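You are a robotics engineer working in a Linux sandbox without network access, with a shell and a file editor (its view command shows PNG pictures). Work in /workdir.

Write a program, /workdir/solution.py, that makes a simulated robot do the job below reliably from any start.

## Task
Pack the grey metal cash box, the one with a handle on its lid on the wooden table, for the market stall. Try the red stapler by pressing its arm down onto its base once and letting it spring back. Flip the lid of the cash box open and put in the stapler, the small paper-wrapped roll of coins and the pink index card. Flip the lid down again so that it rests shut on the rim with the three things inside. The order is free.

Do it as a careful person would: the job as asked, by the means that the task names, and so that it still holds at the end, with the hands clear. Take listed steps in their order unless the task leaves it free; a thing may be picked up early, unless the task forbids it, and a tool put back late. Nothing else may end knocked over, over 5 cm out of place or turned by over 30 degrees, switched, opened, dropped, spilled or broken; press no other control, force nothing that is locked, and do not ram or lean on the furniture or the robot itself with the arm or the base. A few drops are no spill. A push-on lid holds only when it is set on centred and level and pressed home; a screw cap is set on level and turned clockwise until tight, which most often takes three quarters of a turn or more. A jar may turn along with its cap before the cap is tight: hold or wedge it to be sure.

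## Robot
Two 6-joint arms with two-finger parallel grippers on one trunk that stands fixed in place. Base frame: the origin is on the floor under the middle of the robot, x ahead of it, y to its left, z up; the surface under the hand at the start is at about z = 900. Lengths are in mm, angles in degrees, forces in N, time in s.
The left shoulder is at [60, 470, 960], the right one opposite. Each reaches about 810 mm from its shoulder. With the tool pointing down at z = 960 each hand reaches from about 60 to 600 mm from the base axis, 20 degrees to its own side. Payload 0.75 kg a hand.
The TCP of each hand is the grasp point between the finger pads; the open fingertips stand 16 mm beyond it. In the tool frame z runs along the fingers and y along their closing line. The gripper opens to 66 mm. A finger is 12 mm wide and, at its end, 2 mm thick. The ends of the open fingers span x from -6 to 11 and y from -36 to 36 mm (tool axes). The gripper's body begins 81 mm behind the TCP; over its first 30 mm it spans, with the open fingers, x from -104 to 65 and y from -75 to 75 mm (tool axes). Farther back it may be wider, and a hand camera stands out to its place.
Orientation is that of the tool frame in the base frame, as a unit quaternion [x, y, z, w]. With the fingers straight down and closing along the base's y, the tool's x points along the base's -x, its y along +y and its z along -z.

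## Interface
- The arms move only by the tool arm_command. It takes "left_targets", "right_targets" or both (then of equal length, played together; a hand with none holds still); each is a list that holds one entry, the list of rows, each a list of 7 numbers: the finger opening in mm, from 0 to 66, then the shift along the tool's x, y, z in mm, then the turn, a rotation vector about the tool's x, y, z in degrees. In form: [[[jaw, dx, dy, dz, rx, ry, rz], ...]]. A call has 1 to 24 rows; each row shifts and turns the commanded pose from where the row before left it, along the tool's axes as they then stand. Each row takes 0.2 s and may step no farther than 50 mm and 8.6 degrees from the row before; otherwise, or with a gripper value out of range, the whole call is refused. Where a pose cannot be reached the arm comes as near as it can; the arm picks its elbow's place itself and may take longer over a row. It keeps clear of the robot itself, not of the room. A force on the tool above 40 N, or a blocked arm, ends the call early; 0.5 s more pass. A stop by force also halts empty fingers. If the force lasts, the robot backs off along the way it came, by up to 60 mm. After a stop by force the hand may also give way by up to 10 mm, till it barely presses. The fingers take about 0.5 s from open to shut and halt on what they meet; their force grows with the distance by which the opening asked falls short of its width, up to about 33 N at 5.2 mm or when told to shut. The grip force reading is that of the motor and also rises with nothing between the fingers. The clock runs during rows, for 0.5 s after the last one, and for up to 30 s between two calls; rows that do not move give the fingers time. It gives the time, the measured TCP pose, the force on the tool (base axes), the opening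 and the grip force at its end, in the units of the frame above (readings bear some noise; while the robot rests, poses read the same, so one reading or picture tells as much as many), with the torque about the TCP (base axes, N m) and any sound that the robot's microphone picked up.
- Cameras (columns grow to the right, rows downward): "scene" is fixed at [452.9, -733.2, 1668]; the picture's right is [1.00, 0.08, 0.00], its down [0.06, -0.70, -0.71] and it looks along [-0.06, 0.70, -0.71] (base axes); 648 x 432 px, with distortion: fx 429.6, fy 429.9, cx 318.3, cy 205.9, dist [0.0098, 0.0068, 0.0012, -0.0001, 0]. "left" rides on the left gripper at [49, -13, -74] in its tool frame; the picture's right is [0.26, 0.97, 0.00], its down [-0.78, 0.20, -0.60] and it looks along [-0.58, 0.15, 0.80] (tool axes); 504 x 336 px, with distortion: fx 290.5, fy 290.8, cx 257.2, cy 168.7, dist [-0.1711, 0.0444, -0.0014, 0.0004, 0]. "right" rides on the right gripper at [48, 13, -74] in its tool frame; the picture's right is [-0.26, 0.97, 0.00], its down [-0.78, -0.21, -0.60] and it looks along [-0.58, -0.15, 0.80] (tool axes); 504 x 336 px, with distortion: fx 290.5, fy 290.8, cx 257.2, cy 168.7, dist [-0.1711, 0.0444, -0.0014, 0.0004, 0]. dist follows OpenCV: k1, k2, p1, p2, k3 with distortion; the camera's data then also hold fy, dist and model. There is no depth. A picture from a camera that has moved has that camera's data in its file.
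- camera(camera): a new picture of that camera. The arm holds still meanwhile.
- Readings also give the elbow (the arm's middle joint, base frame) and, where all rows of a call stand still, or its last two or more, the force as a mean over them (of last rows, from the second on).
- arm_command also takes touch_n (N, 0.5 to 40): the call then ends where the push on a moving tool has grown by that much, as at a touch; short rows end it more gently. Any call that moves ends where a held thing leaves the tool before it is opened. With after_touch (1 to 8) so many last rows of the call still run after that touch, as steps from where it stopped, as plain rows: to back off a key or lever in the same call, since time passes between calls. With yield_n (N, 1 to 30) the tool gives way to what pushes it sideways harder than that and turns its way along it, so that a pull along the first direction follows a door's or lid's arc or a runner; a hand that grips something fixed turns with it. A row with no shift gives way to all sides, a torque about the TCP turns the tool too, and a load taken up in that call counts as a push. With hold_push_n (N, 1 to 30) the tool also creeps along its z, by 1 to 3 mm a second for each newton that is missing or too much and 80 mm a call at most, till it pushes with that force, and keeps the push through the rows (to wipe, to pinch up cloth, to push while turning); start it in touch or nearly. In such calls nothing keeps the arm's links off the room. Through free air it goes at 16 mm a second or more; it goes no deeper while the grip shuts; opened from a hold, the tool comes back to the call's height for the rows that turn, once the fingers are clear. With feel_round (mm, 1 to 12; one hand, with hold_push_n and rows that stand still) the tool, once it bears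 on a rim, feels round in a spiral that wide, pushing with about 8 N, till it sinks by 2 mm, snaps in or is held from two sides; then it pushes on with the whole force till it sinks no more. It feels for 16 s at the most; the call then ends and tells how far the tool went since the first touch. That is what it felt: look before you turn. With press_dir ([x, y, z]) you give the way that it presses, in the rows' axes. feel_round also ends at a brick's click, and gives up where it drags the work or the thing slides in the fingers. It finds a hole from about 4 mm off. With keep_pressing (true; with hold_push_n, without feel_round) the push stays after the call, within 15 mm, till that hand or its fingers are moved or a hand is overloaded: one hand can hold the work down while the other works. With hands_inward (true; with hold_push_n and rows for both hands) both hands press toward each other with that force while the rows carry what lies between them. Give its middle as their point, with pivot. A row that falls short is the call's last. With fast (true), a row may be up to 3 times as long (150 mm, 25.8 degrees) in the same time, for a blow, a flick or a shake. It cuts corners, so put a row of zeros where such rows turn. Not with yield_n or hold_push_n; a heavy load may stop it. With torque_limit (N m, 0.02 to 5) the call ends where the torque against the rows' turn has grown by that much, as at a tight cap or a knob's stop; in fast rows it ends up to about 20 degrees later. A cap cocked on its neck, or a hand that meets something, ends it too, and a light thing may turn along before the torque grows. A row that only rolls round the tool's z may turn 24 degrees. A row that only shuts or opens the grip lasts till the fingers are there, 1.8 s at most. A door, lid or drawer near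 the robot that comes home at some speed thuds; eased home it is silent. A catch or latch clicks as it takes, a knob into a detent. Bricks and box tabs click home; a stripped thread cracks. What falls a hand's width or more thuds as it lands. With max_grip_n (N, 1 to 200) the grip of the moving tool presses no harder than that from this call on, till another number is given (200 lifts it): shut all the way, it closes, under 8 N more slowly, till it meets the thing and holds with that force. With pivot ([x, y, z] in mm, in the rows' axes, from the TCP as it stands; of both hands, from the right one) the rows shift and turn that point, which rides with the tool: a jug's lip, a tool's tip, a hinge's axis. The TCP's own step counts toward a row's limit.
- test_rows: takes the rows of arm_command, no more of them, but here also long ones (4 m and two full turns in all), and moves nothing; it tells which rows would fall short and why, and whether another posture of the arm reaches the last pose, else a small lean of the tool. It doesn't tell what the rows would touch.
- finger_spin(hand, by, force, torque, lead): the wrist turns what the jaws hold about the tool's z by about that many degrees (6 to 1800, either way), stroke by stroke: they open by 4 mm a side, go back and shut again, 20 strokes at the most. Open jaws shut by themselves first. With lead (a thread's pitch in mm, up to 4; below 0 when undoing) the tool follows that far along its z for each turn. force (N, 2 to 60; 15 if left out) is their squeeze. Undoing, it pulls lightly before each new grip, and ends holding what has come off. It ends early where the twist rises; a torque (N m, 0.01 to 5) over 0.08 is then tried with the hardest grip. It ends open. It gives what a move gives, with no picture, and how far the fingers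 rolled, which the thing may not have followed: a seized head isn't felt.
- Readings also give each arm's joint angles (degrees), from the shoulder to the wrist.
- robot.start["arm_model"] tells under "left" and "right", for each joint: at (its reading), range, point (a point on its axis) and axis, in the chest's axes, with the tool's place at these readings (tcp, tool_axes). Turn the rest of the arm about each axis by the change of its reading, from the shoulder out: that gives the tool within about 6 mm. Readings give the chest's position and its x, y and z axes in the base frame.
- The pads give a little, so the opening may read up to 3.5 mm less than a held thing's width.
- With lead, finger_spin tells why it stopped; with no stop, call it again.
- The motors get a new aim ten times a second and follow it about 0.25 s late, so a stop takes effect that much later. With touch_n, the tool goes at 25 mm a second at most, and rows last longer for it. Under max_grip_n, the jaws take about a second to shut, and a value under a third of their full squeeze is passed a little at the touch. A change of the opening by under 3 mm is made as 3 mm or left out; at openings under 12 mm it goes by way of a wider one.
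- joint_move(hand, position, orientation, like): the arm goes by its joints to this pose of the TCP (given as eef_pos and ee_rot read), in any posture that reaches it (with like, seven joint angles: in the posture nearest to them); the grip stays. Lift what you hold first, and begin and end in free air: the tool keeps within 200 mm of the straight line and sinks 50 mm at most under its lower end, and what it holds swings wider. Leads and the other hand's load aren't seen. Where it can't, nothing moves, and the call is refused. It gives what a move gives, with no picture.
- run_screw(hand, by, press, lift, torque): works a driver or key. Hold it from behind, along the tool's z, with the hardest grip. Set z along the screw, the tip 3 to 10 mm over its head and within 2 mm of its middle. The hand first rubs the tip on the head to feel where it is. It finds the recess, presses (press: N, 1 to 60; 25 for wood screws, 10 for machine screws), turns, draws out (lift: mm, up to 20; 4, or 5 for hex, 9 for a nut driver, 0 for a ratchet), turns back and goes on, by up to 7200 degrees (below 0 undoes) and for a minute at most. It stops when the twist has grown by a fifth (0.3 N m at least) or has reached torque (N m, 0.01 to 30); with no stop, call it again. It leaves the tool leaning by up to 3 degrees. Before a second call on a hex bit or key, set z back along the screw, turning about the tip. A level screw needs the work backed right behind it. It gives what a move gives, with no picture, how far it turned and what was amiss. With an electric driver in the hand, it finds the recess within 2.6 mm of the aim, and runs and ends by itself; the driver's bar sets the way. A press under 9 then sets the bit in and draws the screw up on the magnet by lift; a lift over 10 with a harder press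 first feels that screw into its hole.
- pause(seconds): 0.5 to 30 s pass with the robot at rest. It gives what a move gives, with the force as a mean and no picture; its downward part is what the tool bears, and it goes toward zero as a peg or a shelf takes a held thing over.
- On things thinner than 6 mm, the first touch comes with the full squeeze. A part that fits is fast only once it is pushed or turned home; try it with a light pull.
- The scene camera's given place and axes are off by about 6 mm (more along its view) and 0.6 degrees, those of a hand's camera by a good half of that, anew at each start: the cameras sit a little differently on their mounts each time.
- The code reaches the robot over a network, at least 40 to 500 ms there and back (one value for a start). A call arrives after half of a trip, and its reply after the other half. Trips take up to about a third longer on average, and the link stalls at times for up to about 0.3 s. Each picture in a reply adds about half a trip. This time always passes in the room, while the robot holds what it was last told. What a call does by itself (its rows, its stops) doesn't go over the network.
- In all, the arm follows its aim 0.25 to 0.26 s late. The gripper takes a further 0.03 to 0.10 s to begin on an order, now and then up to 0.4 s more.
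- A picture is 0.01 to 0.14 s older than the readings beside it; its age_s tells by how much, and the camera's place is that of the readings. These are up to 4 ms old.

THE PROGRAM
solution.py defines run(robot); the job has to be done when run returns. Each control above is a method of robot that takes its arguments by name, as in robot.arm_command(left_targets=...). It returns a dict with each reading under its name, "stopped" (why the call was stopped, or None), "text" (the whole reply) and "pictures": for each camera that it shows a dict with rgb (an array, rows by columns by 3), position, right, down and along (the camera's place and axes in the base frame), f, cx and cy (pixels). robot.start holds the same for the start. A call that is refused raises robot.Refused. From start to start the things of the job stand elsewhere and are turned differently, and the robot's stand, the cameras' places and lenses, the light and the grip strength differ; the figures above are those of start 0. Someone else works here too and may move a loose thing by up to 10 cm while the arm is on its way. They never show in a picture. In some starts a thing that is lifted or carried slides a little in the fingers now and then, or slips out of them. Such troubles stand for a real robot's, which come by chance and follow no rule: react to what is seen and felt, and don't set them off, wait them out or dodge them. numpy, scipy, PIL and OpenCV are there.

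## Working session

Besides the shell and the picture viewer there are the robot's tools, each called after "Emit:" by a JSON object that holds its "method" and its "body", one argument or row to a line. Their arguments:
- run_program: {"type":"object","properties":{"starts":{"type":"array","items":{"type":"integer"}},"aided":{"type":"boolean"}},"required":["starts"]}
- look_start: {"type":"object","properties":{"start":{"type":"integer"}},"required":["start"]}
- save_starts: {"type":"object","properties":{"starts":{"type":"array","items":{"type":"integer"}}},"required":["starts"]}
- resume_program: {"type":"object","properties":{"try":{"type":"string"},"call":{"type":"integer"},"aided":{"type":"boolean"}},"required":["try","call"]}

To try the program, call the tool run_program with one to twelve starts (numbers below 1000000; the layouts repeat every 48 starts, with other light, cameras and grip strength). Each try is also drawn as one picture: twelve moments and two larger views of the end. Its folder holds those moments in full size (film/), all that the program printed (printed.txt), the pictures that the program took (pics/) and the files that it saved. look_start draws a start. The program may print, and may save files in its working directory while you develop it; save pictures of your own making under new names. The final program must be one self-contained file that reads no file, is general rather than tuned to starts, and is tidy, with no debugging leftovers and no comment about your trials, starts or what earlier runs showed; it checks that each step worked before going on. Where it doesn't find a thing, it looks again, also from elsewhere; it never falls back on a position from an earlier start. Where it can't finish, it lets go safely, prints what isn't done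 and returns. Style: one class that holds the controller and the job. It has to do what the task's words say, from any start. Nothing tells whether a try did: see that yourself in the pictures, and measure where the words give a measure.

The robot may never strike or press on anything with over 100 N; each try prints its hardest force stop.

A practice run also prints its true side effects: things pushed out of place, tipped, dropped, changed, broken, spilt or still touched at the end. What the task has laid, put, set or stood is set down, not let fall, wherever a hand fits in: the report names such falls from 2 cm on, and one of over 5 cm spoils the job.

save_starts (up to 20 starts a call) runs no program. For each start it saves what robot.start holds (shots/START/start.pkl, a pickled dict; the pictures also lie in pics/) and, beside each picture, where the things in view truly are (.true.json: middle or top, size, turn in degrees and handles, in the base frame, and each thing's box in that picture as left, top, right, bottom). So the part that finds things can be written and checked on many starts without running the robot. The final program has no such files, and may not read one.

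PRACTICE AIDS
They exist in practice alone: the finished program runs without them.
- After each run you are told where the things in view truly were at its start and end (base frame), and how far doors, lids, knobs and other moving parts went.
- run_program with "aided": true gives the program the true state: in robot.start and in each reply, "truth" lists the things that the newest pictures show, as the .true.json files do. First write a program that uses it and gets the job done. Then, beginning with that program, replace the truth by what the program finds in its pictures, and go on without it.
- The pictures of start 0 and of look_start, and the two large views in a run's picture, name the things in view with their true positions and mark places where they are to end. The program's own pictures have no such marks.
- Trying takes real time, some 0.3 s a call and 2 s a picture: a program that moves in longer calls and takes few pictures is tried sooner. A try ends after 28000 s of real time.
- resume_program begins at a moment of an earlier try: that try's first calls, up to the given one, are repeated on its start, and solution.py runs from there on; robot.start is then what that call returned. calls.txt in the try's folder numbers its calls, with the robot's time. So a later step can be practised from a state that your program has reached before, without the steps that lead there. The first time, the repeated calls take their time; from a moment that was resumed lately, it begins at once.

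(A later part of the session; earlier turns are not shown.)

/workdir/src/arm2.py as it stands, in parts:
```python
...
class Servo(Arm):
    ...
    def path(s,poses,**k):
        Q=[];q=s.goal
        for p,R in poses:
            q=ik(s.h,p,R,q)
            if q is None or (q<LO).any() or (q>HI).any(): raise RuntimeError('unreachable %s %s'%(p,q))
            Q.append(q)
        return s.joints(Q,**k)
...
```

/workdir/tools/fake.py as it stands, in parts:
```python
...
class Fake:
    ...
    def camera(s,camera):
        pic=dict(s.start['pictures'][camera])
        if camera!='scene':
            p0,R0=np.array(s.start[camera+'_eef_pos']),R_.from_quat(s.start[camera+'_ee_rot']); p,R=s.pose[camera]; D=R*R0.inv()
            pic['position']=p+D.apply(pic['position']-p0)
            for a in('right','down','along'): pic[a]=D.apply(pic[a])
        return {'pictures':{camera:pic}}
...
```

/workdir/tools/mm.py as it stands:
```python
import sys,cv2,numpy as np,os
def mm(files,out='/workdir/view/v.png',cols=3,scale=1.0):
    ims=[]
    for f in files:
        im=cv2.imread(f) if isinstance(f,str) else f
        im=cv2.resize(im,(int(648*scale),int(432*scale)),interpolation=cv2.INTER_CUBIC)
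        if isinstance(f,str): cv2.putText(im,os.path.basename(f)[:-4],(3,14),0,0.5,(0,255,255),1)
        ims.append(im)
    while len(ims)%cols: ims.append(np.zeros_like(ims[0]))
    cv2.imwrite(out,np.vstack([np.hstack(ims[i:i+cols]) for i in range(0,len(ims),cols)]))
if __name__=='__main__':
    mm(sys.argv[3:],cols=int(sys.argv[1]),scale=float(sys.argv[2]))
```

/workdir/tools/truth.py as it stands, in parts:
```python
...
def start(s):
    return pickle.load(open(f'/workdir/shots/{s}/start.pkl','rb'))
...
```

View /workdir/view/v.png

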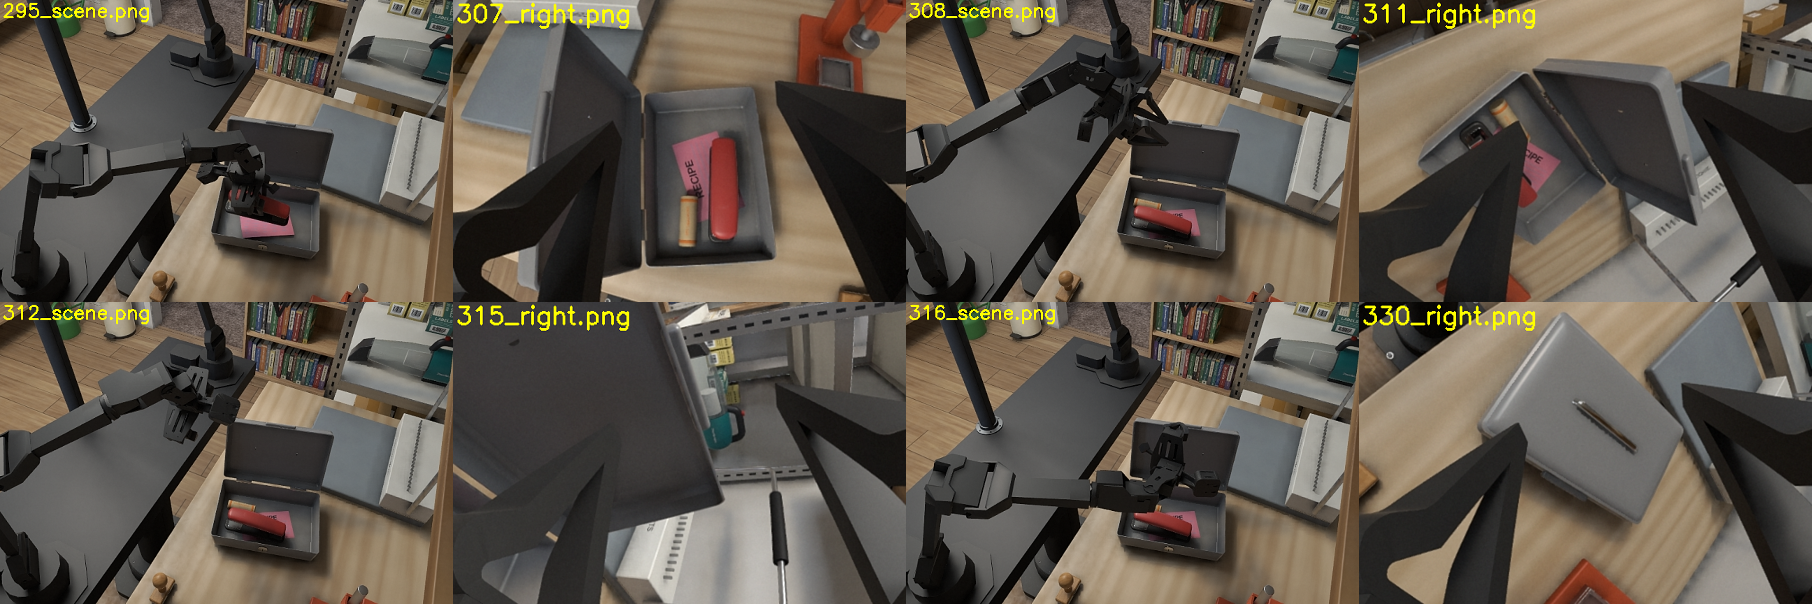

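```bash
cd /workdir; sed -n 1704,1915p solution.py
```

```text
    # ------------------------------------------------------------ box and lid
    # The lid's catch may hold more than the box weighs, so the lid is flicked up by its lip,
    # against the box's inertia. A box whose lip is out of reach is turned for the time being.

    def clear_of_tray(self, x, y, yaw):
        """The pose of the box at a place, moved aside as far as turning it there takes."""
        extent = 125 * abs(np.sin(np.radians(yaw))) + 84 * abs(np.cos(np.radians(yaw)))
        return lying(x, np.minimum(y, self.tray_side - extent - CIRCLE - 3), yaw)

    def spin_toward(self, goal):
        """How far to turn the box on its way to a place. A slight turn is left out."""
        spin = wrapped(goal[2] - self.place_of(BOX)[2])
        return spin * (abs(spin) > 6)

    def turning_poses(self, goal, shares, ahead, aside):
        """Poses of the box as it turns toward a place. It does so close to the nearer end of its way."""
        start, spin = self.place_of(BOX), self.spin_toward(goal)
        (x, y, _), (ahead, aside) = start if start[X] < goal[X] else goal, columns(ahead, aside)
        return (self.clear_of_tray if spin else lying)(x + ahead, y + aside, start[2] + shares * spin)

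    @staticmethod
    def handle_poses(boxes, backs, along, pitch, roll, flip):
        """Tool poses at the handle, for poses of the box and distances of the fingertips from the lid."""
        along, pitch, roll, flip = columns(along, pitch, roll, flip)
        height = LID_TOP + 5 * abs(np.sin(np.radians(pitch)))
        return boxes @ shift(along, 0, height) @ downward(pitch, roll, flip) @ tips(np.array(backs))

    def plan_slide(self, goal, without):
        blocks, turned = self.blocks(0, [BOX, *without]), bool(self.spin_toward(goal))
        things = [block for block in blocks if block[0] in (STAPLER, COINS) or block[0] == STAMP and turned]

        def recipe(arm, along, pitch, roll, flip, ahead, aside):
            turning = self.turning_poses(goal, np.linspace(0, 1, 5), ahead, aside)
            boxes = stacked(*[self.pose_of(BOX)] * 2, *np.moveaxis(turning, 1, 0), *[lying(*goal)] * 2)
            poses = self.handle_poses(boxes, [30] + [0] * 7 + [30], along, pitch, roll, flip)
            slacks = self.slacks(arm, poses, 26, blocks)
            slacks.append(self.thing_slack(BOX, turning, things, turned * (CIRCLE - 4)))
            slacks.append((turning[:, 0, X, 3] - self.edge - 75 * turned) / AMPLE)
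            return slacks, np.square([along / 30, pitch / 80, roll / 14, ahead / 45, aside / 45]).sum(0)

        offsets = turned * np.array([(-70, max(self.edge + 120 - min(goal[X], self.place_of(BOX)[X]), 0)), (-40, 40)])
        return self.plans(recipe, [(-18, 18), (-62, 62), (-20, 20), (0, 1), *offsets])

    def slide_box(self, goal, plans=()):
        """Bring the shut box to a place by its handle. The pinch can turn it only while it slides, so it circles."""
        plan = self.best(plans) if plans else self.clear_way(partial(self.plan_slide, goal), "the box cannot be moved")
        arm = plan.arm
        poses = self.prepare(arm, BOX, lambda: self.handle_poses(self.pose_of(BOX), [28, 0], *plan.values[:4]))
        self.set_jaw(arm, 26)
        self.sink(arm, poses[1], 11, 3)
        self.grip(arm, "handle", (5, 12))
        grasp = inverse(self.pose_of(BOX)) @ self.tool(arm)
        spin = self.spin_toward(goal)
        count = int(abs(spin) / 1.4) + 1
        rows = np.arange(count + 9)
        radius = CIRCLE * np.clip(np.minimum(rows, rows[-1] - rows) / 3, 0, 1)
        angle = np.radians(60 * rows) * np.sign(spin)
        circles = shift(radius * np.cos(angle), radius * np.sin(angle), 3)
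        way = circles @ self.turning_poses(goal, np.minimum(rows / count, 1), *plan.values[4:]) @ grasp
        end = shift(z=3) @ lying(goal[X], goal[Y], self.place_of(BOX)[2] + spin) @ grasp
        try:
            if spin:
                self.glide(arm, way[0], 10, False)
                self.drive(arm, self.joints_for(arm, way), False)
            self.glide(arm, end, 10, False)
            self.glide(arm, shift(*(end - self.tool(arm))[:2, 3]) @ end, free=False)
        finally:
            self.believe(BOX, place_in(self.tool(arm) @ inverse(grasp)), 12)
        self.set_jaw(arm, 26)
        self.back_off(arm)
        self.find(arm, BOX)

    @staticmethod
    def rim_poses(box, marks, along, azimuth, dip, high_azimuth, high_dip, flip):
        """Tool poses with the lower fingertip at marks: a lid angle, a radius and a height over the lid's rim."""
        along, azimuth, dip, high_azimuth, high_dip, flip = columns(along, azimuth, dip, high_azimuth, high_dip, flip)
        angle, radius, height = np.transpose(marks)
        share = np.clip((angle - 10) / 60, 0, 1)
        point = hinged(angle) @ shift(along, HINGE_Y + radius, HINGE_Z + height) @ turn(X, -angle)
        leaning = sidelong(azimuth + share * (high_azimuth - azimuth) - 90, dip + share * (high_dip - dip), flip)
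        return box @ point @ leaning @ tips(0, (2 * np.round(flip) - 1) * OPEN / 2)

    def lid_slacks(self, arm, box, poses, angles, without):
        """Slacks of tool poses at the box, with its lid at as many angles. The fingers may touch both."""
        slacks = self.slacks(arm, poses, OPEN, self.blocks(0, [BOX, *without]), touch={"table": 40, "tray": 12})
        balls = self.hand_balls(OPEN)
        balls = balls[TIP - balls[:, Z] > 60]
        for part, middle, half in ((box, 27, (125, 84, 27)), (box @ hinged(angles), 67, (125, 87, 15))):
            room = self.distances(apply(inverse(part) @ poses, balls[:, :3]), shift(z=middle), half) - balls[:, 3]
            slacks.append((room.min((-2, -1)) - 3) / 10)
        return slacks

    def flick_poses(self, box, azimuth, *values):
        poses = self.rim_poses(box, FLICK_MARKS, np.where(azimuth < 0, 21, -21), azimuth, *values)
        return np.concatenate([poses, poses[..., -1:, :, :] @ shift(z=-BACK_OFF)], -3)

    def flick_recipe(self, box, without, arm, azimuth, dip, high_azimuth, *values):
        angles = np.r_[np.array(FLICK_MARKS)[:, 0].clip(0, 90), LID_OPEN]
        poses = self.flick_poses(box, azimuth, dip, high_azimuth, *values)
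        dislike = (azimuth / 35) ** 2 + ((dip - 15) / 20) ** 2 + (high_azimuth / 90) ** 2
        low, high = np.moveaxis(self.joints_for(arm, poses[..., 2:4, :, :]), -2, 0)
        steps = abs(high - low).max(-1) * self.stroke / (FLICK_MARKS[3][2] - FLICK_MARKS[2][2])
        return self.lid_slacks(arm, box, poses, angles, without) + [(JOINT_STEP - steps) / 8], dislike

    def plan_flick(self, without):
        return self.plans(partial(self.flick_recipe, self.pose_of(BOX), without), FLICK)

    def plan_stand(self, leeway):
        """Plans for a place of the box, within some leeway, where an arm can both open and shut it."""
        place, loose = self.place_of(BOX), self.loose()
        blocks = [block for block in self.blocks(0) if block[0] in (STAMP, PRESS)]

        def recipe(arm, x, y, yaw, *values):
            box = (self.clear_of_tray if leeway else lying)(x, y, yaw)[:, None]
            opening, dislike = self.flick_recipe(box, loose, arm, *values[:5])
            shutting, more = self.pull_recipe(box @ shift(y=-RECOIL / 2), loose, arm, *values[5:])
            inside = apply(box[:, 0], self.things[BOX].parts[0])[..., X].min(-1) - self.edge
            turning = self.clear_of_tray(x[:, None], y[:, None], np.linspace(place[2], yaw, 4).T)
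            room = [self.thing_slack(BOX, turning, blocks, CIRCLE), inside / AMPLE] if leeway else []
            change = np.square((np.c_[x, y, yaw] - place) / [110, 90, 70]).sum(1)
            return opening + shutting + room, dislike + more + change

        bounds = place[:, None] + leeway * np.array([(-150, 30), (-80, 60), (-85, 85)])
        return self.plans(recipe, bounds.tolist() + FLICK + PULL)

    def make_room(self):
        """Move what would be in the way or out of reach later, and the box if its lid cannot well be worked."""
        stand, swept, cost = self.place_of(BOX), [], self.least_cost(self.plan_stand(0))
        plans = self.plan_stand(1) if cost > 2.8 else []
        if moving := self.least_cost(plans) < cost - 2:
            stand = place_in(self.clear_of_tray(*self.best(plans).values[:3]))
            swept += self.easiest(partial(self.plan_slide, stand), "the box cannot be moved").swept
        with self.supposing(stand):
            swept += self.easiest(self.plan_flick, "the lid is out of reach").swept
            unfit = [name for name in self.loose() if name in self.in_the_way(swept) or not self.plan_packing(name)]
        for name in unfit:
            self.set_aside(name, swept, stand)
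        if moving:
            self.slide_box(stand)

    def seam_shows(self, view):
        """Whether the line under the shut lid runs where it should, as far as a picture takes it in."""
        _, colour, _, pixels, normals = self.seam_samples(view, inverse(self.camera_pose(view)) @ self.pose_of(BOX))
        reach = np.full(len(pixels), 14.0)
        return len(pixels) < 4 or self.find_edges(view, BOX, colour, pixels, normals, reach)[1].mean() > 0.3

    def flick(self, arm, rest):
        """One quick stroke up and back to a resting pose. Its first row takes up the shoulder's friction."""
        axes = self.pose_of(BOX)[:3, :3]
        offset = axes.T @ (rest - self.tool_at(arm, arm.goal))[:3, 3]
        marks = [(0, 0, 15), (0, -self.lean, 15 + self.stroke), offset, offset]
        self.send(arm, [shift(*axes @ mark) @ arm.command for mark in marks], fast=True)
        arm.goal = self.true_joints(arm)
        if np.linalg.norm((arm.command - arm.measured)[:3, 3]) > 45:
            self.anchor(arm)
        self.believe(BOX, place_in(self.pose_of(BOX) @ shift(y=-6)), 4)

    def open_lid(self):
        self.make_room()
        plan = self.clear_way(self.plan_flick, "the lid is out of reach")
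        arm = plan.arm

        def poses():
            return self.flick_poses(self.pose_of(BOX), *plan.values)

        self.prepare(arm, BOX, poses)
        self.glide(arm, poses()[1])
        self.settle(arm)
        self.glide(arm, poses()[2], 4, False)
        if not self.seam_shows(self.picture(arm.name)):
            raise Setback("the lid's lip is not where it was")
        self.heard = ""
        self.flick(arm, poses()[4])
        if "click" not in self.heard:
            self.lid = LID_OPEN
            self.glide(arm, poses()[5:-1], 14, False)
            self.glide(arm, poses()[-1], free=False)
            self.inspect(arm)
        if not self.lid and "click" in self.heard:
            self.stroke, self.lean = max(self.stroke - 18, 70), min(self.lean + 4, 12)
            raise Setback("the lid fell shut again")
        if not self.lid:
            self.stroke = min(self.stroke + 30, 149)
            raise Setback("the lid did not come up")

    def pull_poses(self, box, along, azimuth, dip, top_azimuth, top_dip, flip):
        """Tool poses that pinch the open lid's front wall, pull it over and lower it on the lower finger."""
        angles = PULL_ANGLES
        wide, azimuths, dips, flips = columns(along, top_azimuth, top_dip, flip)
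        point = hinged(angles) @ shift(wide, HINGE_Y + 172, HINGE_Z + 14) @ turn(X, 0.65 * (angles - LID_OPEN) - angles)
        pulls = box @ point @ sidelong(azimuths - 90, dips, flips) @ tips(np.array([BACK_OFF, 0, 0, 0]))
        lowering = self.rim_poses(box, LOWERING_MARKS, along, azimuth, dip, top_azimuth, 12, flip)
        return np.concatenate([pulls, lowering], -3)

    def pull_recipe(self, box, without, arm, along, azimuth, dip, top_azimuth, top_dip, flip):
        angles = np.r_[PULL_ANGLES, np.array(LOWERING_MARKS)[:, 0]]
        poses = self.pull_poses(box, along, azimuth, dip, top_azimuth, top_dip, flip)
        dislike = np.square([azimuth / 70, top_azimuth / 60, (top_dip - 15) / 40, (along + azimuth / 3) / 50]).sum(0)
        return self.lid_slacks(arm, box, poses, angles, without), dislike

    def shut_lid(self):
        plans = self.plans(partial(self.pull_recipe, self.pose_of(BOX), ()), PULL)
        plan = self.best(plans, "the open lid is out of reach")
        arm = plan.arm
        poses = self.prepare(arm, BOX, lambda: self.pull_poses(self.pose_of(BOX), *plan.values))
        self.set_jaw(arm, 44)
        self.glide(arm, poses[1] @ shift(z=-25))
        self.settle(arm)
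        self.glide(arm, poses[1], 8)
        self.grip(arm, "lid", (2, 20))
        self.lid, self.heard = 0.0, ""
        self.glide(arm, poses[2:4], 12, False)
```

```bash
cd /workdir/tools; awk '{printf "%s:%s:%s ", $1,$2,substr($4,1,1)}' ../runs/053_start141/calls.txt | cut -c1-3000; echo; python3 - <<'E'
import glob,os,cv2,json
from mm import mm
fs=[f for f in sorted(glob.glob('/workdir/runs/053_start141/pics/*right.png')) if 60<int(os.path.basename(f).split('_')[0])<250]
print(len(fs))
ims=[]
for f in fs:
    im=cv2.imread(f); cv2.putText(im,os.path.basename(f)[:3],(3,40),0,1.5,(0,255,255),3); ims.append(im)
mm(ims,cols=9,scale=0.32)
E
```

```text
1:1.0:j 2:1.9:j 3:2.1:c 4:6.5:a 5:6.7:c 6:10.9:a 7:11.1:c 8:18.1:a 9:19.3:a 10:23.1:a 11:23.2:c 12:25.3:a 13:25.5:c 14:27.8:a 15:28.0:c 16:39.8:a 17:45.1:a 18:45.3:c 19:47.4:a 20:48.5:a 21:49.6:a 22:50.7:a 23:50.9:c 24:53.0:a 25:54.7:a 26:55.8:a 27:56.9:a 28:58.0:a 29:58.2:c 30:59.7:a 31:61.0:a 32:62.3:a 33:63.6:a 34:64.8:a 35:66.2:a 36:67.5:a 37:68.7:a 38:70.0:a 39:72.7:a 40:85.5:a 41:87.2:a 42:87.3:c 43:89.3:a 44:90.4:a 45:90.6:c 46:92.4:a 47:93.9:a 48:95.0:a 49:96.1:a 50:97.2:a 51:97.4:c 52:99.5:a 53:100.8:a 54:101.0:c 55:103.4:a 56:103.6:c 57:108.6:a 58:109.7:a 59:109.8:c 60:110.2:c 61:112.4:a 62:113.5:a 63:114.7:a 64:115.8:a 65:117.7:a 66:119.0:a 67:120.3:a 68:121.6:a 69:123.7:a 70:125.2:a 71:126.7:a 72:126.9:c 73:133.5:a 74:137.7:a 75:137.9:c 76:138.6:c 77:141.7:a 78:142.8:a 79:143.8:a 80:144.9:a 81:145.1:c 82:145.5:c 83:147.3:a 84:148.4:a 85:149.5:a 86:150.6:a 87:152.7:a 88:152.9:c 89:154.5:a 90:156.0:a 91:159.8:a 92:160.0:c 93:161.0:c 94:169.1:a 95:169.3:c 96:169.9:c 97:172.8:a 98:173.9:a 99:175.0:a 100:176.1:a 101:176.3:c 102:176.6:c 103:178.5:a 104:179.6:a 105:180.7:a 106:181.8:a 107:183.9:a 108:184.1:c 109:185.7:a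 110:187.4:a 111:191.2:a 112:191.3:c 113:192.3:c 114:201.5:a 115:201.6:c 116:202.3:c 117:204.7:a 118:205.8:a 119:206.9:a 120:208.0:a 121:208.2:c 122:208.5:c 123:210.3:a 124:211.4:a 125:212.5:a 126:213.6:a 127:215.7:a 128:215.9:c 129:217.5:a 130:222.1:a 131:223.8:a 132:227.2:a 133:227.4:c 134:228.4:c 135:230.2:a 136:232.7:a 137:232.9:c 138:233.8:c 139:242.7:a 140:242.9:c 141:243.6:c 142:246.7:a 143:247.8:a 144:248.0:c 145:248.3:c 146:250.2:a 147:251.3:a 148:252.4:a 149:253.5:a 150:255.6:a 151:255.8:c 152:257.4:a 153:259.1:a 154:262.7:a 155:262.9:c 156:263.7:c 157:272.4:a 158:272.6:c 159:273.4:c 160:276.4:a 161:277.6:a 162:278.7:a 163:279.8:a 164:280.0:c 165:280.4:c 166:282.2:a 167:283.3:a 168:284.4:a 169:285.5:a 170:287.6:a 171:287.8:c 172:289.5:a 173:293.8:a 174:295.5:a 175:298.8:a 176:299.0:c 177:300.0:c 178:301.9:a 179:304.5:a 180:304.7:c 181:305.6:c 182:314.4:a 183:314.6:c 184:315.4:c 185:318.2:a 186:319.3:a 187:320.4:a 188:320.6:c 189:320.9:c 190:322.8:a 191:323.9:a 192:325.0:a 193:326.1:a 194:328.2:a 195:328.4:c 196:330.0:a 197:334.3:a 198:336.0:a 199:339.4:a 200:339.6:c 201:340.5:c 202:347.3:a 203:352.4:a 204:352.6:c 205:356.0:a 206:357.1:a 207:358.2:a 208:359.3:a 209:359.5:c 210:361.1:a 211:362.9:a 212:363.9:a 213:365.1:a 214:367.0:a 215:368.3:a 216:369.6:a 217:370.9:a 218:374.0:a 219:375.9:a 220:377.6:a 221:379.1:a 222:379.3:c 223:381.0:a 224:381.2:c 225:382.9:a 226:384.1:a 227:385.1:a 228:386.3:a 229:386.4:c 230:388.1:a 231:389.8:a 232:391.8:a 233:393.1:a 234:394.3:a 235:395.6:a 236:397.5:a 237:399.4:a 238:401.2:a 239:402.9:a 240:403.1:c 241:410.2:a 242:417.3:a 243:419.6:a 244:419.8:c 245:425.0:a 246:426.1:a 247:427.2:a 248:428.3:a 249:428.5:c 250:430.0:a 251:431.5:a 252:432.6:a 253:433.7:a 254:434.8:a 255:435.0:c 256:437.1:a 257:438.6:a 258:441.5:a 259:448.6:a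 260:449.6:a 261:449.8:c 262:450.1:c 263:452.4:a 264:453.5

26
```

View /workdir/view/v.png

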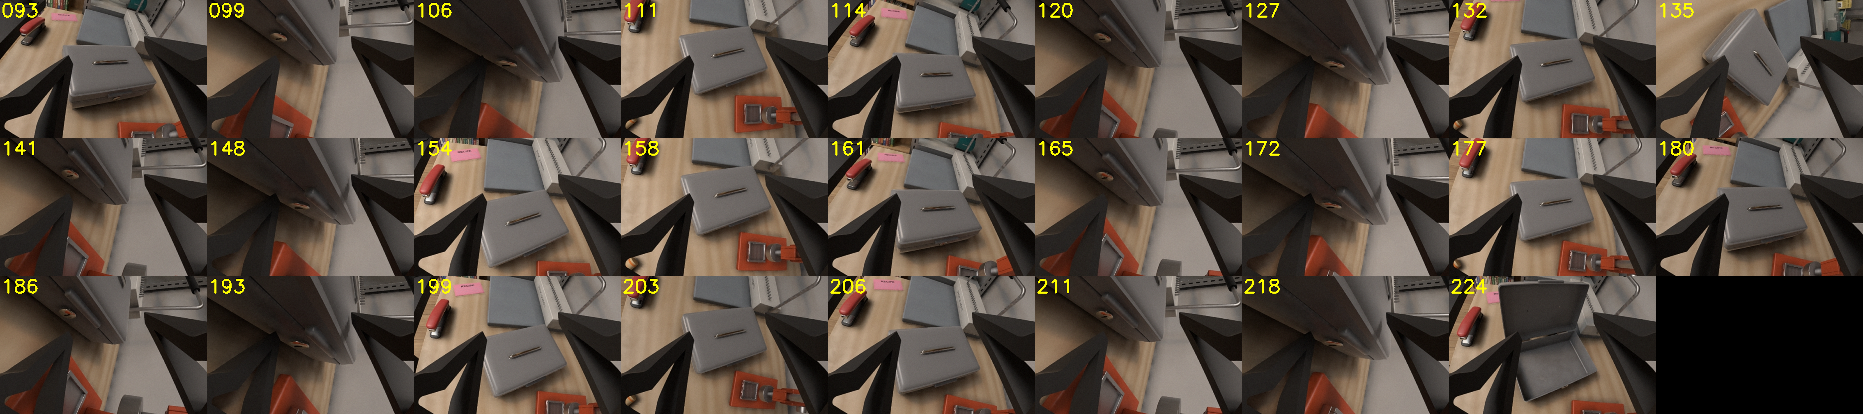

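```bash
cd /workdir/tools; python3 - <<'E'
import glob,os,cv2,json
from mm import mm
fs=[f for f in sorted(glob.glob('/workdir/runs/053_start141/pics/*scene.png'))]
print([os.path.basename(f)[:3] for f in fs])
sel=[f for f in fs if int(os.path.basename(f)[:3]) in (0,100,112,121,133,166,178,225)]+fs[-1:]
ims=[]
for f in sel:
    im=cv2.imread(f); cv2.putText(im,os.path.basename(f)[:3],(3,40),0,1.5,(0,255,255),3); ims.append(im)
mm(ims,cols=3,scale=0.9)
E
ls ../runs/053_start141/film; ls ../exp | tail -30; cat ../exp/full.py; sed -n 1,200p devlog.py
```

```text
['000', '003', '075', '094', '100', '112', '115', '121', '133', '136', '142', '155', '159', '162', '166', '178', '181', '187', '200', '204', '207', '212', '225', '291', '308', '329', '341', '368', '380', '384', '388', '404']
00_0s.png
01_56s.png
02_96s.png
03_145s.png
04_209s.png
05_263s.png
06_321s.png
07_399s.png
08_474s.png
09_528s.png
10_596s.png
11_649s.png
c1.py
drop.py
e1.py
e2.py
e3.py
e4.py
e5.py
e6.py
e7.py
e8.py
f1.py
f2.py
f3.py
f4.py
f5.py
full.py
g1.py
g2.py
g3.py
g4.py
j1.py
j2.py
j3.py
r119.py
raw.py
def run(robot):
    def job(robot):
        t=time.process_time(); p=CashBoxPacker(robot); trace(p,robot); p.work()
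        print('calls',len(robot.log),'t',int(robot.last['time']),'cpu',int(time.process_time()-t))
    dev(robot,job,4200)
import pickle, faulthandler, traceback, time
np.set_printoptions(precision=1, suppress=True, linewidth=200)
T0=time.time(); LIMIT=12
class Enough(Exception): pass
class Tap:
    def __init__(s, robot): s.robot=robot; s.start=robot.start; s.Refused=robot.Refused; s.log=[('start',{},robot.start)]; s.last=robot.start; s.truth={t['name']:t for t in robot.start.get('truth',[])}
    def __getattr__(s, name):
        def call(**k):
            r=getattr(s.robot,name)(**k); s.log.append((name,k,r))
            if name!='camera': s.last=r
            s.truth.update({t['name']:t for t in r.get('truth',[])})
            return r
        return call
def dev(robot, job, seconds=2400):
    faulthandler.dump_traceback_later(seconds, exit=True); tap=Tap(robot)
    try: job(tap)
    except Enough: print('enough setbacks')
    except Exception: print(traceback.format_exc()[-900:])
    finally: pickle.dump(tap.log,open('log.pkl','wb')); faulthandler.cancel_dump_traceback_later()
TN={BOX:'cash box',STAPLER:'stapler',COINS:'coin roll',CARD:'index card',STAMP:'rubber stamp'}
def trace(p, robot, names=('glide','sink','set_jaw','travel','flick')):
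    """log every motion with the truth, to trace.txt"""
    out=open('trace.txt','w'); depth=[0]; p.out=out
    def say(*a): print(len(robot.log)-1,*a,file=out,flush=True)
    def tr(n):
        t=robot.truth.get(TN.get(n)); return None if t is None else np.array([*t['centre'],t['yaw'],t.get('tilt',0)])
    last={}
    def wrap(name):
        f=getattr(p,name)
        def g(arm,*a,**k):
            depth[0]+=1
            try: return f(arm,*a,**k)
            finally:
                depth[0]-=1; r=robot.last; T=robot.truth; s=''
                now={n[:4]:tr(n).astype(int).tolist() for n in TN if tr(n) is not None}
                now.update(lid=T.get('cash box lid',{}).get('now'),arm=T.get('stapler arm',{}).get('now'))
                for n,v in now.items():
                    if last.get(n)!=v: s+=' %s%s'%(n,str(v).replace(', ',','))
                last.update(now)
                if depth[0]==0 or s or r.get('heard'): say(' '*depth[0]+name,arm.name[0],p.tool(arm)[:3,3].round().astype(int),'e',(p.tool(arm)-p.tool_at(arm,arm.goal))[:3,3].round().astype(int),'F',np.round(r[arm.name+'_ft_force']).astype(int),'el%d'%arm.read[2],'w',arm.width,s,r.get('heard',''),(r.get('stopped') or '')[:60])
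        setattr(p,name,g)
    for n in names: wrap(n)
    ob=p.observe
    def observe(view,wanted=None):
        shown=ob(view,wanted); s=''
        for n in {wanted or BOX,BOX}:
            t=tr(n)
            if t is not None:
                e=p.place_of(n)-[t[0],t[1],t[3]+180]; e[2]=wrapped(e[2],p.things[n].period if n!=BOX else 360); s+=' %s%s'%(n[:4],e)
        say('  see',view.name[0],wanted,shown,s,'lid',p.lid); return shown
    p.observe=observe
    def step(name):
        f=getattr(p,name)
        def g(*a,**k):
            say('>>',name,*[x if isinstance(x,str) else x.round() if isinstance(x,np.ndarray) and x.size<4 else '' for x in a],'t=%d cpu=%d real=%d'%(robot.last['time'],time.process_time(),time.time()-T0))
            if name in SAVED: save(p,robot)
            if name=='recover':
                depth.append(1)
                if len(depth)>LIMIT+1: raise Enough()
            try: return f(*a,**k)
            except Setback as e: say('<< SETBACK',name,e); raise
        setattr(p,name,g)
    for n in ('survey','try_stapler','pack','open_lid','slide_box','set_aside','drag_card','take','put','shut_lid','press_home','recover','rediscover','inspect','park'): step(n)
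    def tell(name):
        f=getattr(p,name)
        def g(*a):
            r=f(*a); say('  ',name,r,'true lid',robot.truth.get('cash box lid',{}).get('now')); return r
        setattr(p,name,g)
    for n in ('seam_shows','lid_shows_shut','overlap','likeness'): tell(n)
    at=p.attempt
    def attempt(action):
        def g():
            try: action()
            except (ValueError,IndexError,cv2.error): print(traceback.format_exc()[-700:]); raise
        return at(g)
    p.attempt=attempt
    me=p.measure_edge
    def measure_edge(*a):
        me(*a); t=tr(STAMP); c=tr(CARD)
        if t is not None and c is not None: say('  edge %.1f, card inside %.1f true %.1f'%(p.edge,p.place_of(CARD)[0]-p.edge,c[0]-t[0]+60))
    p.measure_edge=measure_edge
SAVED=('try_stapler','open_lid','pack','shut_lid','slide_box')
def save(p, robot, name='state'):
    keep={k:v for k,v in vars(p).items() if k not in('robot','out') and not callable(v)}
    pickle.dump((keep,robot.truth),open('%s_%d.pkl'%(name,len(robot.log)-1),'wb'))
def restore(robot, path):
    p=CashBoxPacker.__new__(CashBoxPacker); keep,truth=pickle.load(open(path,'rb')); vars(p).update(keep); p.robot=robot
    robot.truth={**truth,**robot.truth}; p.note(robot.start); return p
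def true_place(robot,n):
    t=robot.truth[TN[n]]; return np.array([*t['centre'][:2],t['yaw']+180])
def go_on(p):
    p.anchor=p.anchor; sv=p.survey; p.survey=lambda:None; p.work()
```

View /workdir/view/v.png

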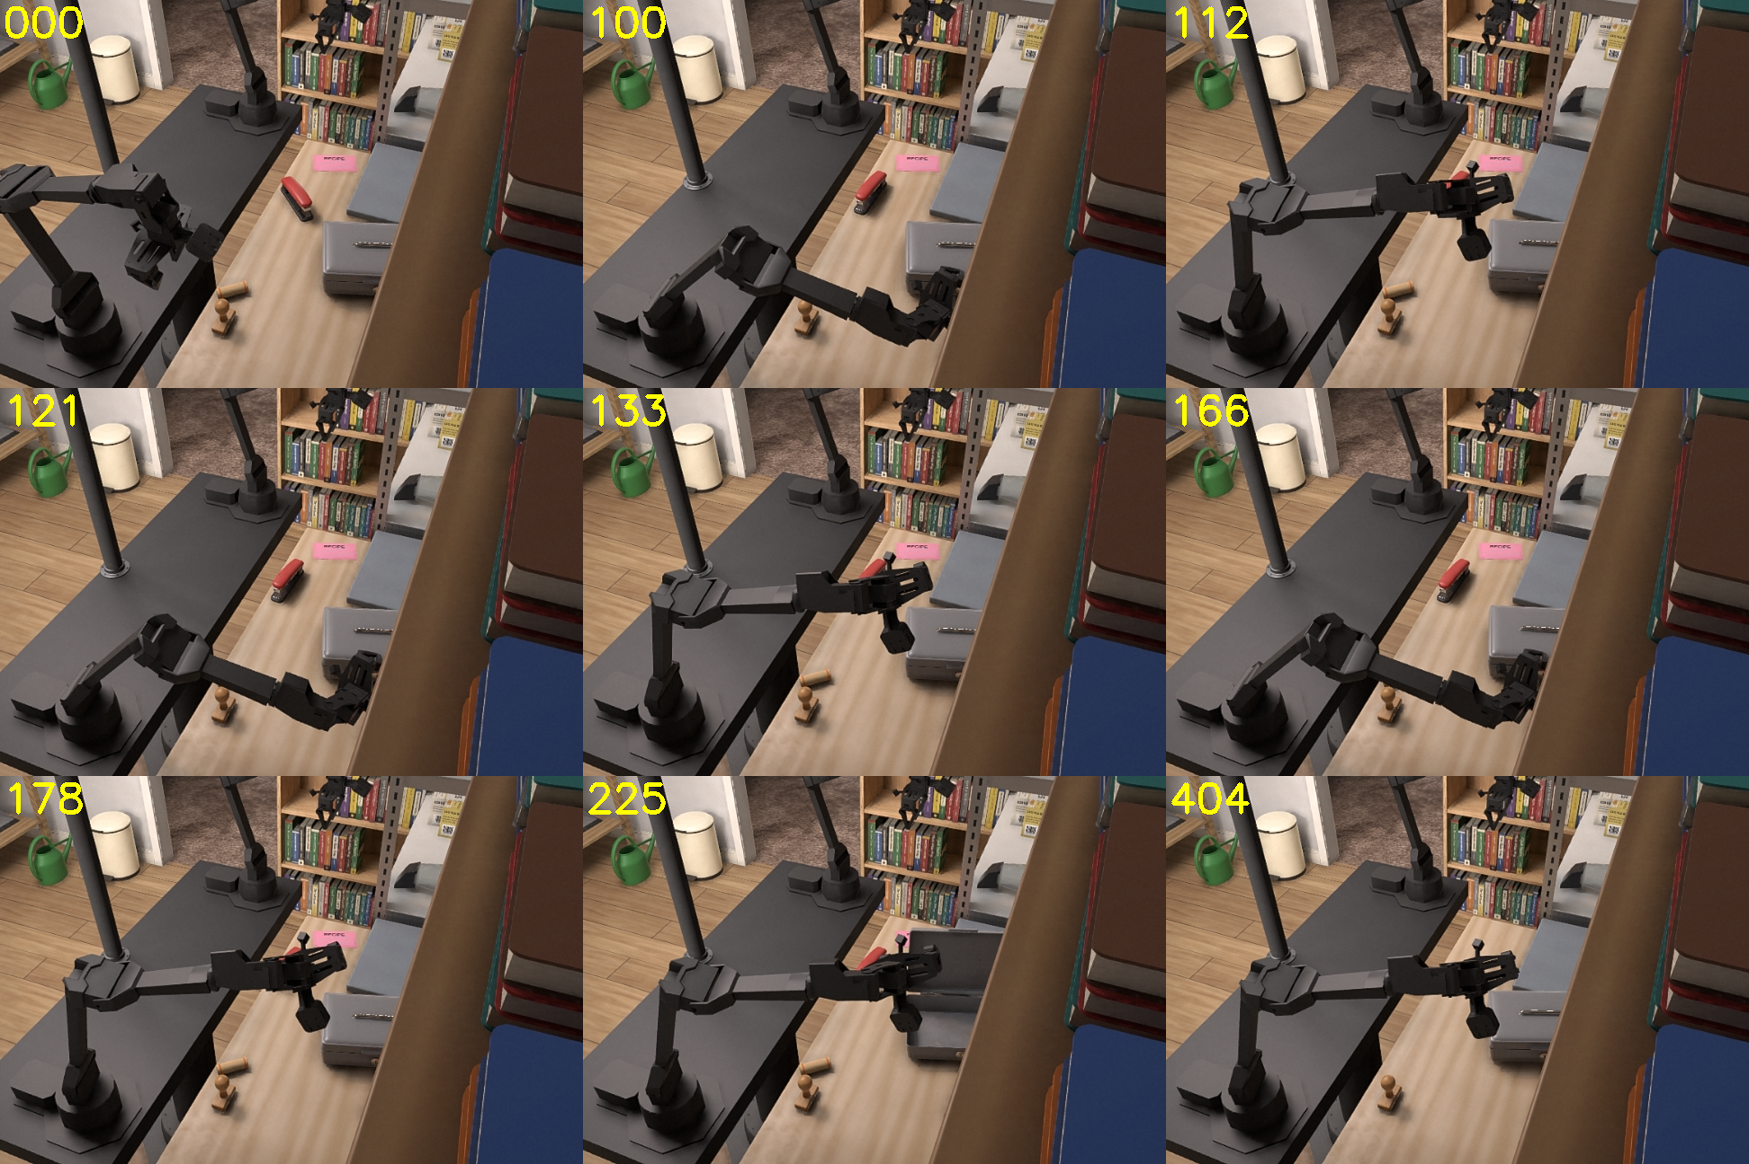

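```bash
cd /workdir; cmp solution.py solution_053.py && echo same; cat > solution.py <<'E'
def run(robot):
    print(robot.start["text"][:1500])
    for t in robot.start.get("truth", []):
        if "box" in t["name"] or "press" in t["name"]:
            print(t)
    for c in ("right", "scene"):
        r = robot.camera(camera=c)
    for t in r.get("truth", []):
        if "box" in t["name"] or "press" in t["name"]:
            print(t)
E
```

```text
same
```

Emit:
{"method": "resume_program", "body": {
  "try": "053_start141",
  "call": 89,
  "aided": true
}}

```text
start 141: the program ran to its end; ended at 155 s after 2 calls; force stops 1, the hardest at 52 N; side effects: cash box lid is still touched; picture: runs/054_start141/film.png
truly, at the start (base frame, mm): stapler arm middle [362.0, 40.0, 941.0], turned to -0.0 degrees (shut 0.0, open 9.0); cash box lid middle [616.0, -113.0, 976.0], turned to -0.0 degrees (shut 0.0, open 105.0); stapler middle [363.0, 39.0, 916.0], turned 135.0 degrees; cash box middle [615.0, -111.0, 926.0], turned 18.0 degrees; coin roll middle [332.0, -297.0, 912.0], turned -140.0 degrees; index card middle [407.0, 243.0, 901.0], turned 20.0 degrees; rubber stamp middle [350.0, -377.0, 939.0], turned 90.0 degrees; postal scale middle [420.0, -710.0, 909.0], turned -90.0 degrees; postal scale tare button middle [334.0, -765.0, 919.0], slid to -0.0 (shut 0.0, open 2.0); badge press ram middle [705.0, -307.0, 1046.0], slid to -0.0 (shut 0.0, open 75.0)
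truly, at the end (base frame, mm): stapler arm middle [332.0, 55.0, 941.0], turned to -0.0 degrees (shut 0.0, open 9.0); cash box lid middle [613.0, -104.0, 979.0], turned to 0.1 degrees (shut 0.0, open 105.0); stapler middle [332.0, 53.0, 916.0], turned 85.0 degrees; cash box middle [613.0, -103.0, 929.0], turned 18.0 degrees; coin roll middle [332.0, -297.0, 912.0], turned -140.0 degrees; index card middle [407.0, 243.0, 901.0], turned 20.0 degrees; badge press middle [750.0, -292.0, 995.0], turned -96.0 degrees; rubber stamp middle [350.0, -377.0, 939.0], turned 90.0 degrees; binding punch middle [675.0, 203.0, 942.0], turned -90.0 degrees
truly, parts that move: stapler arm turns from 0 (shut) to 9 (open) degrees: -0 at the start, -0 to 9 on the way, -0 at the end; cash box lid turns from 0 (shut) to 105 (open) degrees: -0 at the start, -0 to 0.1 on the way, 0.1 at the end; postal scale tare button slides from 0 (shut) to 2 (open) mm: -0 at the start, -0 to -0 on the way, -0 at the end; badge press ram slides from 0 (shut) to 75 (open) mm: -0 at the start, -0 to -0 on the way, 0 at the end; binding punch punch lever turns from 0 (shut) to 70 (open) degrees: -0 at the start, -0 to -0 on the way, -0 at the end
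time: 154.5
left_eef_pos: [304.0, 467.8, 1160.3]
left_ee_rot: [0.005, 1.0, -0.01, 0.012]
left_ft_force: [0.6, -1.3, 1.3]
left_torque: [0.05, 0.0, 0.05]
left_grip_width: 66.0
left_grasp_force: 0.1
left_joint angles: [-0.4, -19.6, 0.0, 90.6, 1.2, 107.6, -0.7]
left_elbow: [15.2, 469.9, 1263.1]
right_eef_pos: [620.9, -190.6, 989.2]
right_ee_rot: [0.123, 0.838, 0.528, 0.068]
right_ft_force: [-25.8, -5.0, -6.2]
right_torque: [0.03, -0.24, -0.36]
right_grip_width: 66.0
right_grasp_force: 0.0
right_joint angles: [11.7, 38.7, 0.0, 66.9, 69.2, 59.0, -2.5]
right_elbow: [289.0, -421.8, 1157.0]
right joints allow a turn about the tool's z of: [170.0, -170.0]
chest position: [0.2, 0.0, 960.1]
chest axes: [[1.0, 0.0001, -0.0001], [-0.0001, 1.0, 0.0001], [0.0001, -0.0001, 1.0]]
stops so far: 1, the hardest at 52 N
stopped in row 4 (right hand): the force on the tool passed its limit at 52 N (the readings are from after the stop); the commanded pose is now the measured one
{'name': 'cash box lid', 'centre': [613.0, -104.0, 979.0], 'handles': [[639.0, -185.0, 967.0]], 'moves': 'turns', 'axis': [-0.95, -0.3, 0.0], 'pivot': [587.0, -20.0, 954.0], 'now': 0.1, 'shut_open': [0.0, 105.0]}
{'name': 'cash box', 'centre': [613.0, -103.0, 929.0], 'size': [250.0, 168.0, 53.0], 'yaw': 18.0, 'tilt': 2, 'foot_top_z': [900.0, 959.0]}
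{'name': 'badge press ram', 'centre': [705.0, -288.0, 1046.0], 'moves': 'slides', 'axis': [0.0, 0.0, -1.0], 'now': 0.0, 'shut_open': [0.0, 75.0]}
{'name': 'badge press', 'centre': [750.0, -292.0, 995.0], 'size': [120.0, 200.0, 190.0], 'yaw': -96.0, 'tilt': 0, 'foot_top_z': [900.0, 1090.0]}
{'name': 'cash box lid', 'centre': [613.0, -104.0, 979.0], 'handles': [[639.0, -185.0, 966.0]], 'moves': 'turns', 'axis': [-0.95, -0.3, 0.0], 'pivot': [587.0, -21.0, 954.0], 'now': 0.1, 'shut_open': [0.0, 105.0]}
{'name': 'cash box', 'centre': [613.0, -103.0, 929.0], 'size': [250.0, 168.0, 53.0], 'yaw': 18.0, 'tilt': 2, 'foot_top_z': [900.0, 958.0]}
{'name': 'badge press', 'centre': [750.0, -292.0, 995.0], 'size': [120.0, 200.0, 190.0], 'yaw': -96.0, 'tilt': 0, 'foot_top_z': [900.0, 1090.0]}
```

```bash
cd /workdir; cp solution.py exp/peek.py; cp solution_053.py solution.py; ls runs | tail -2
```

```text
053_start146
054_start141
```

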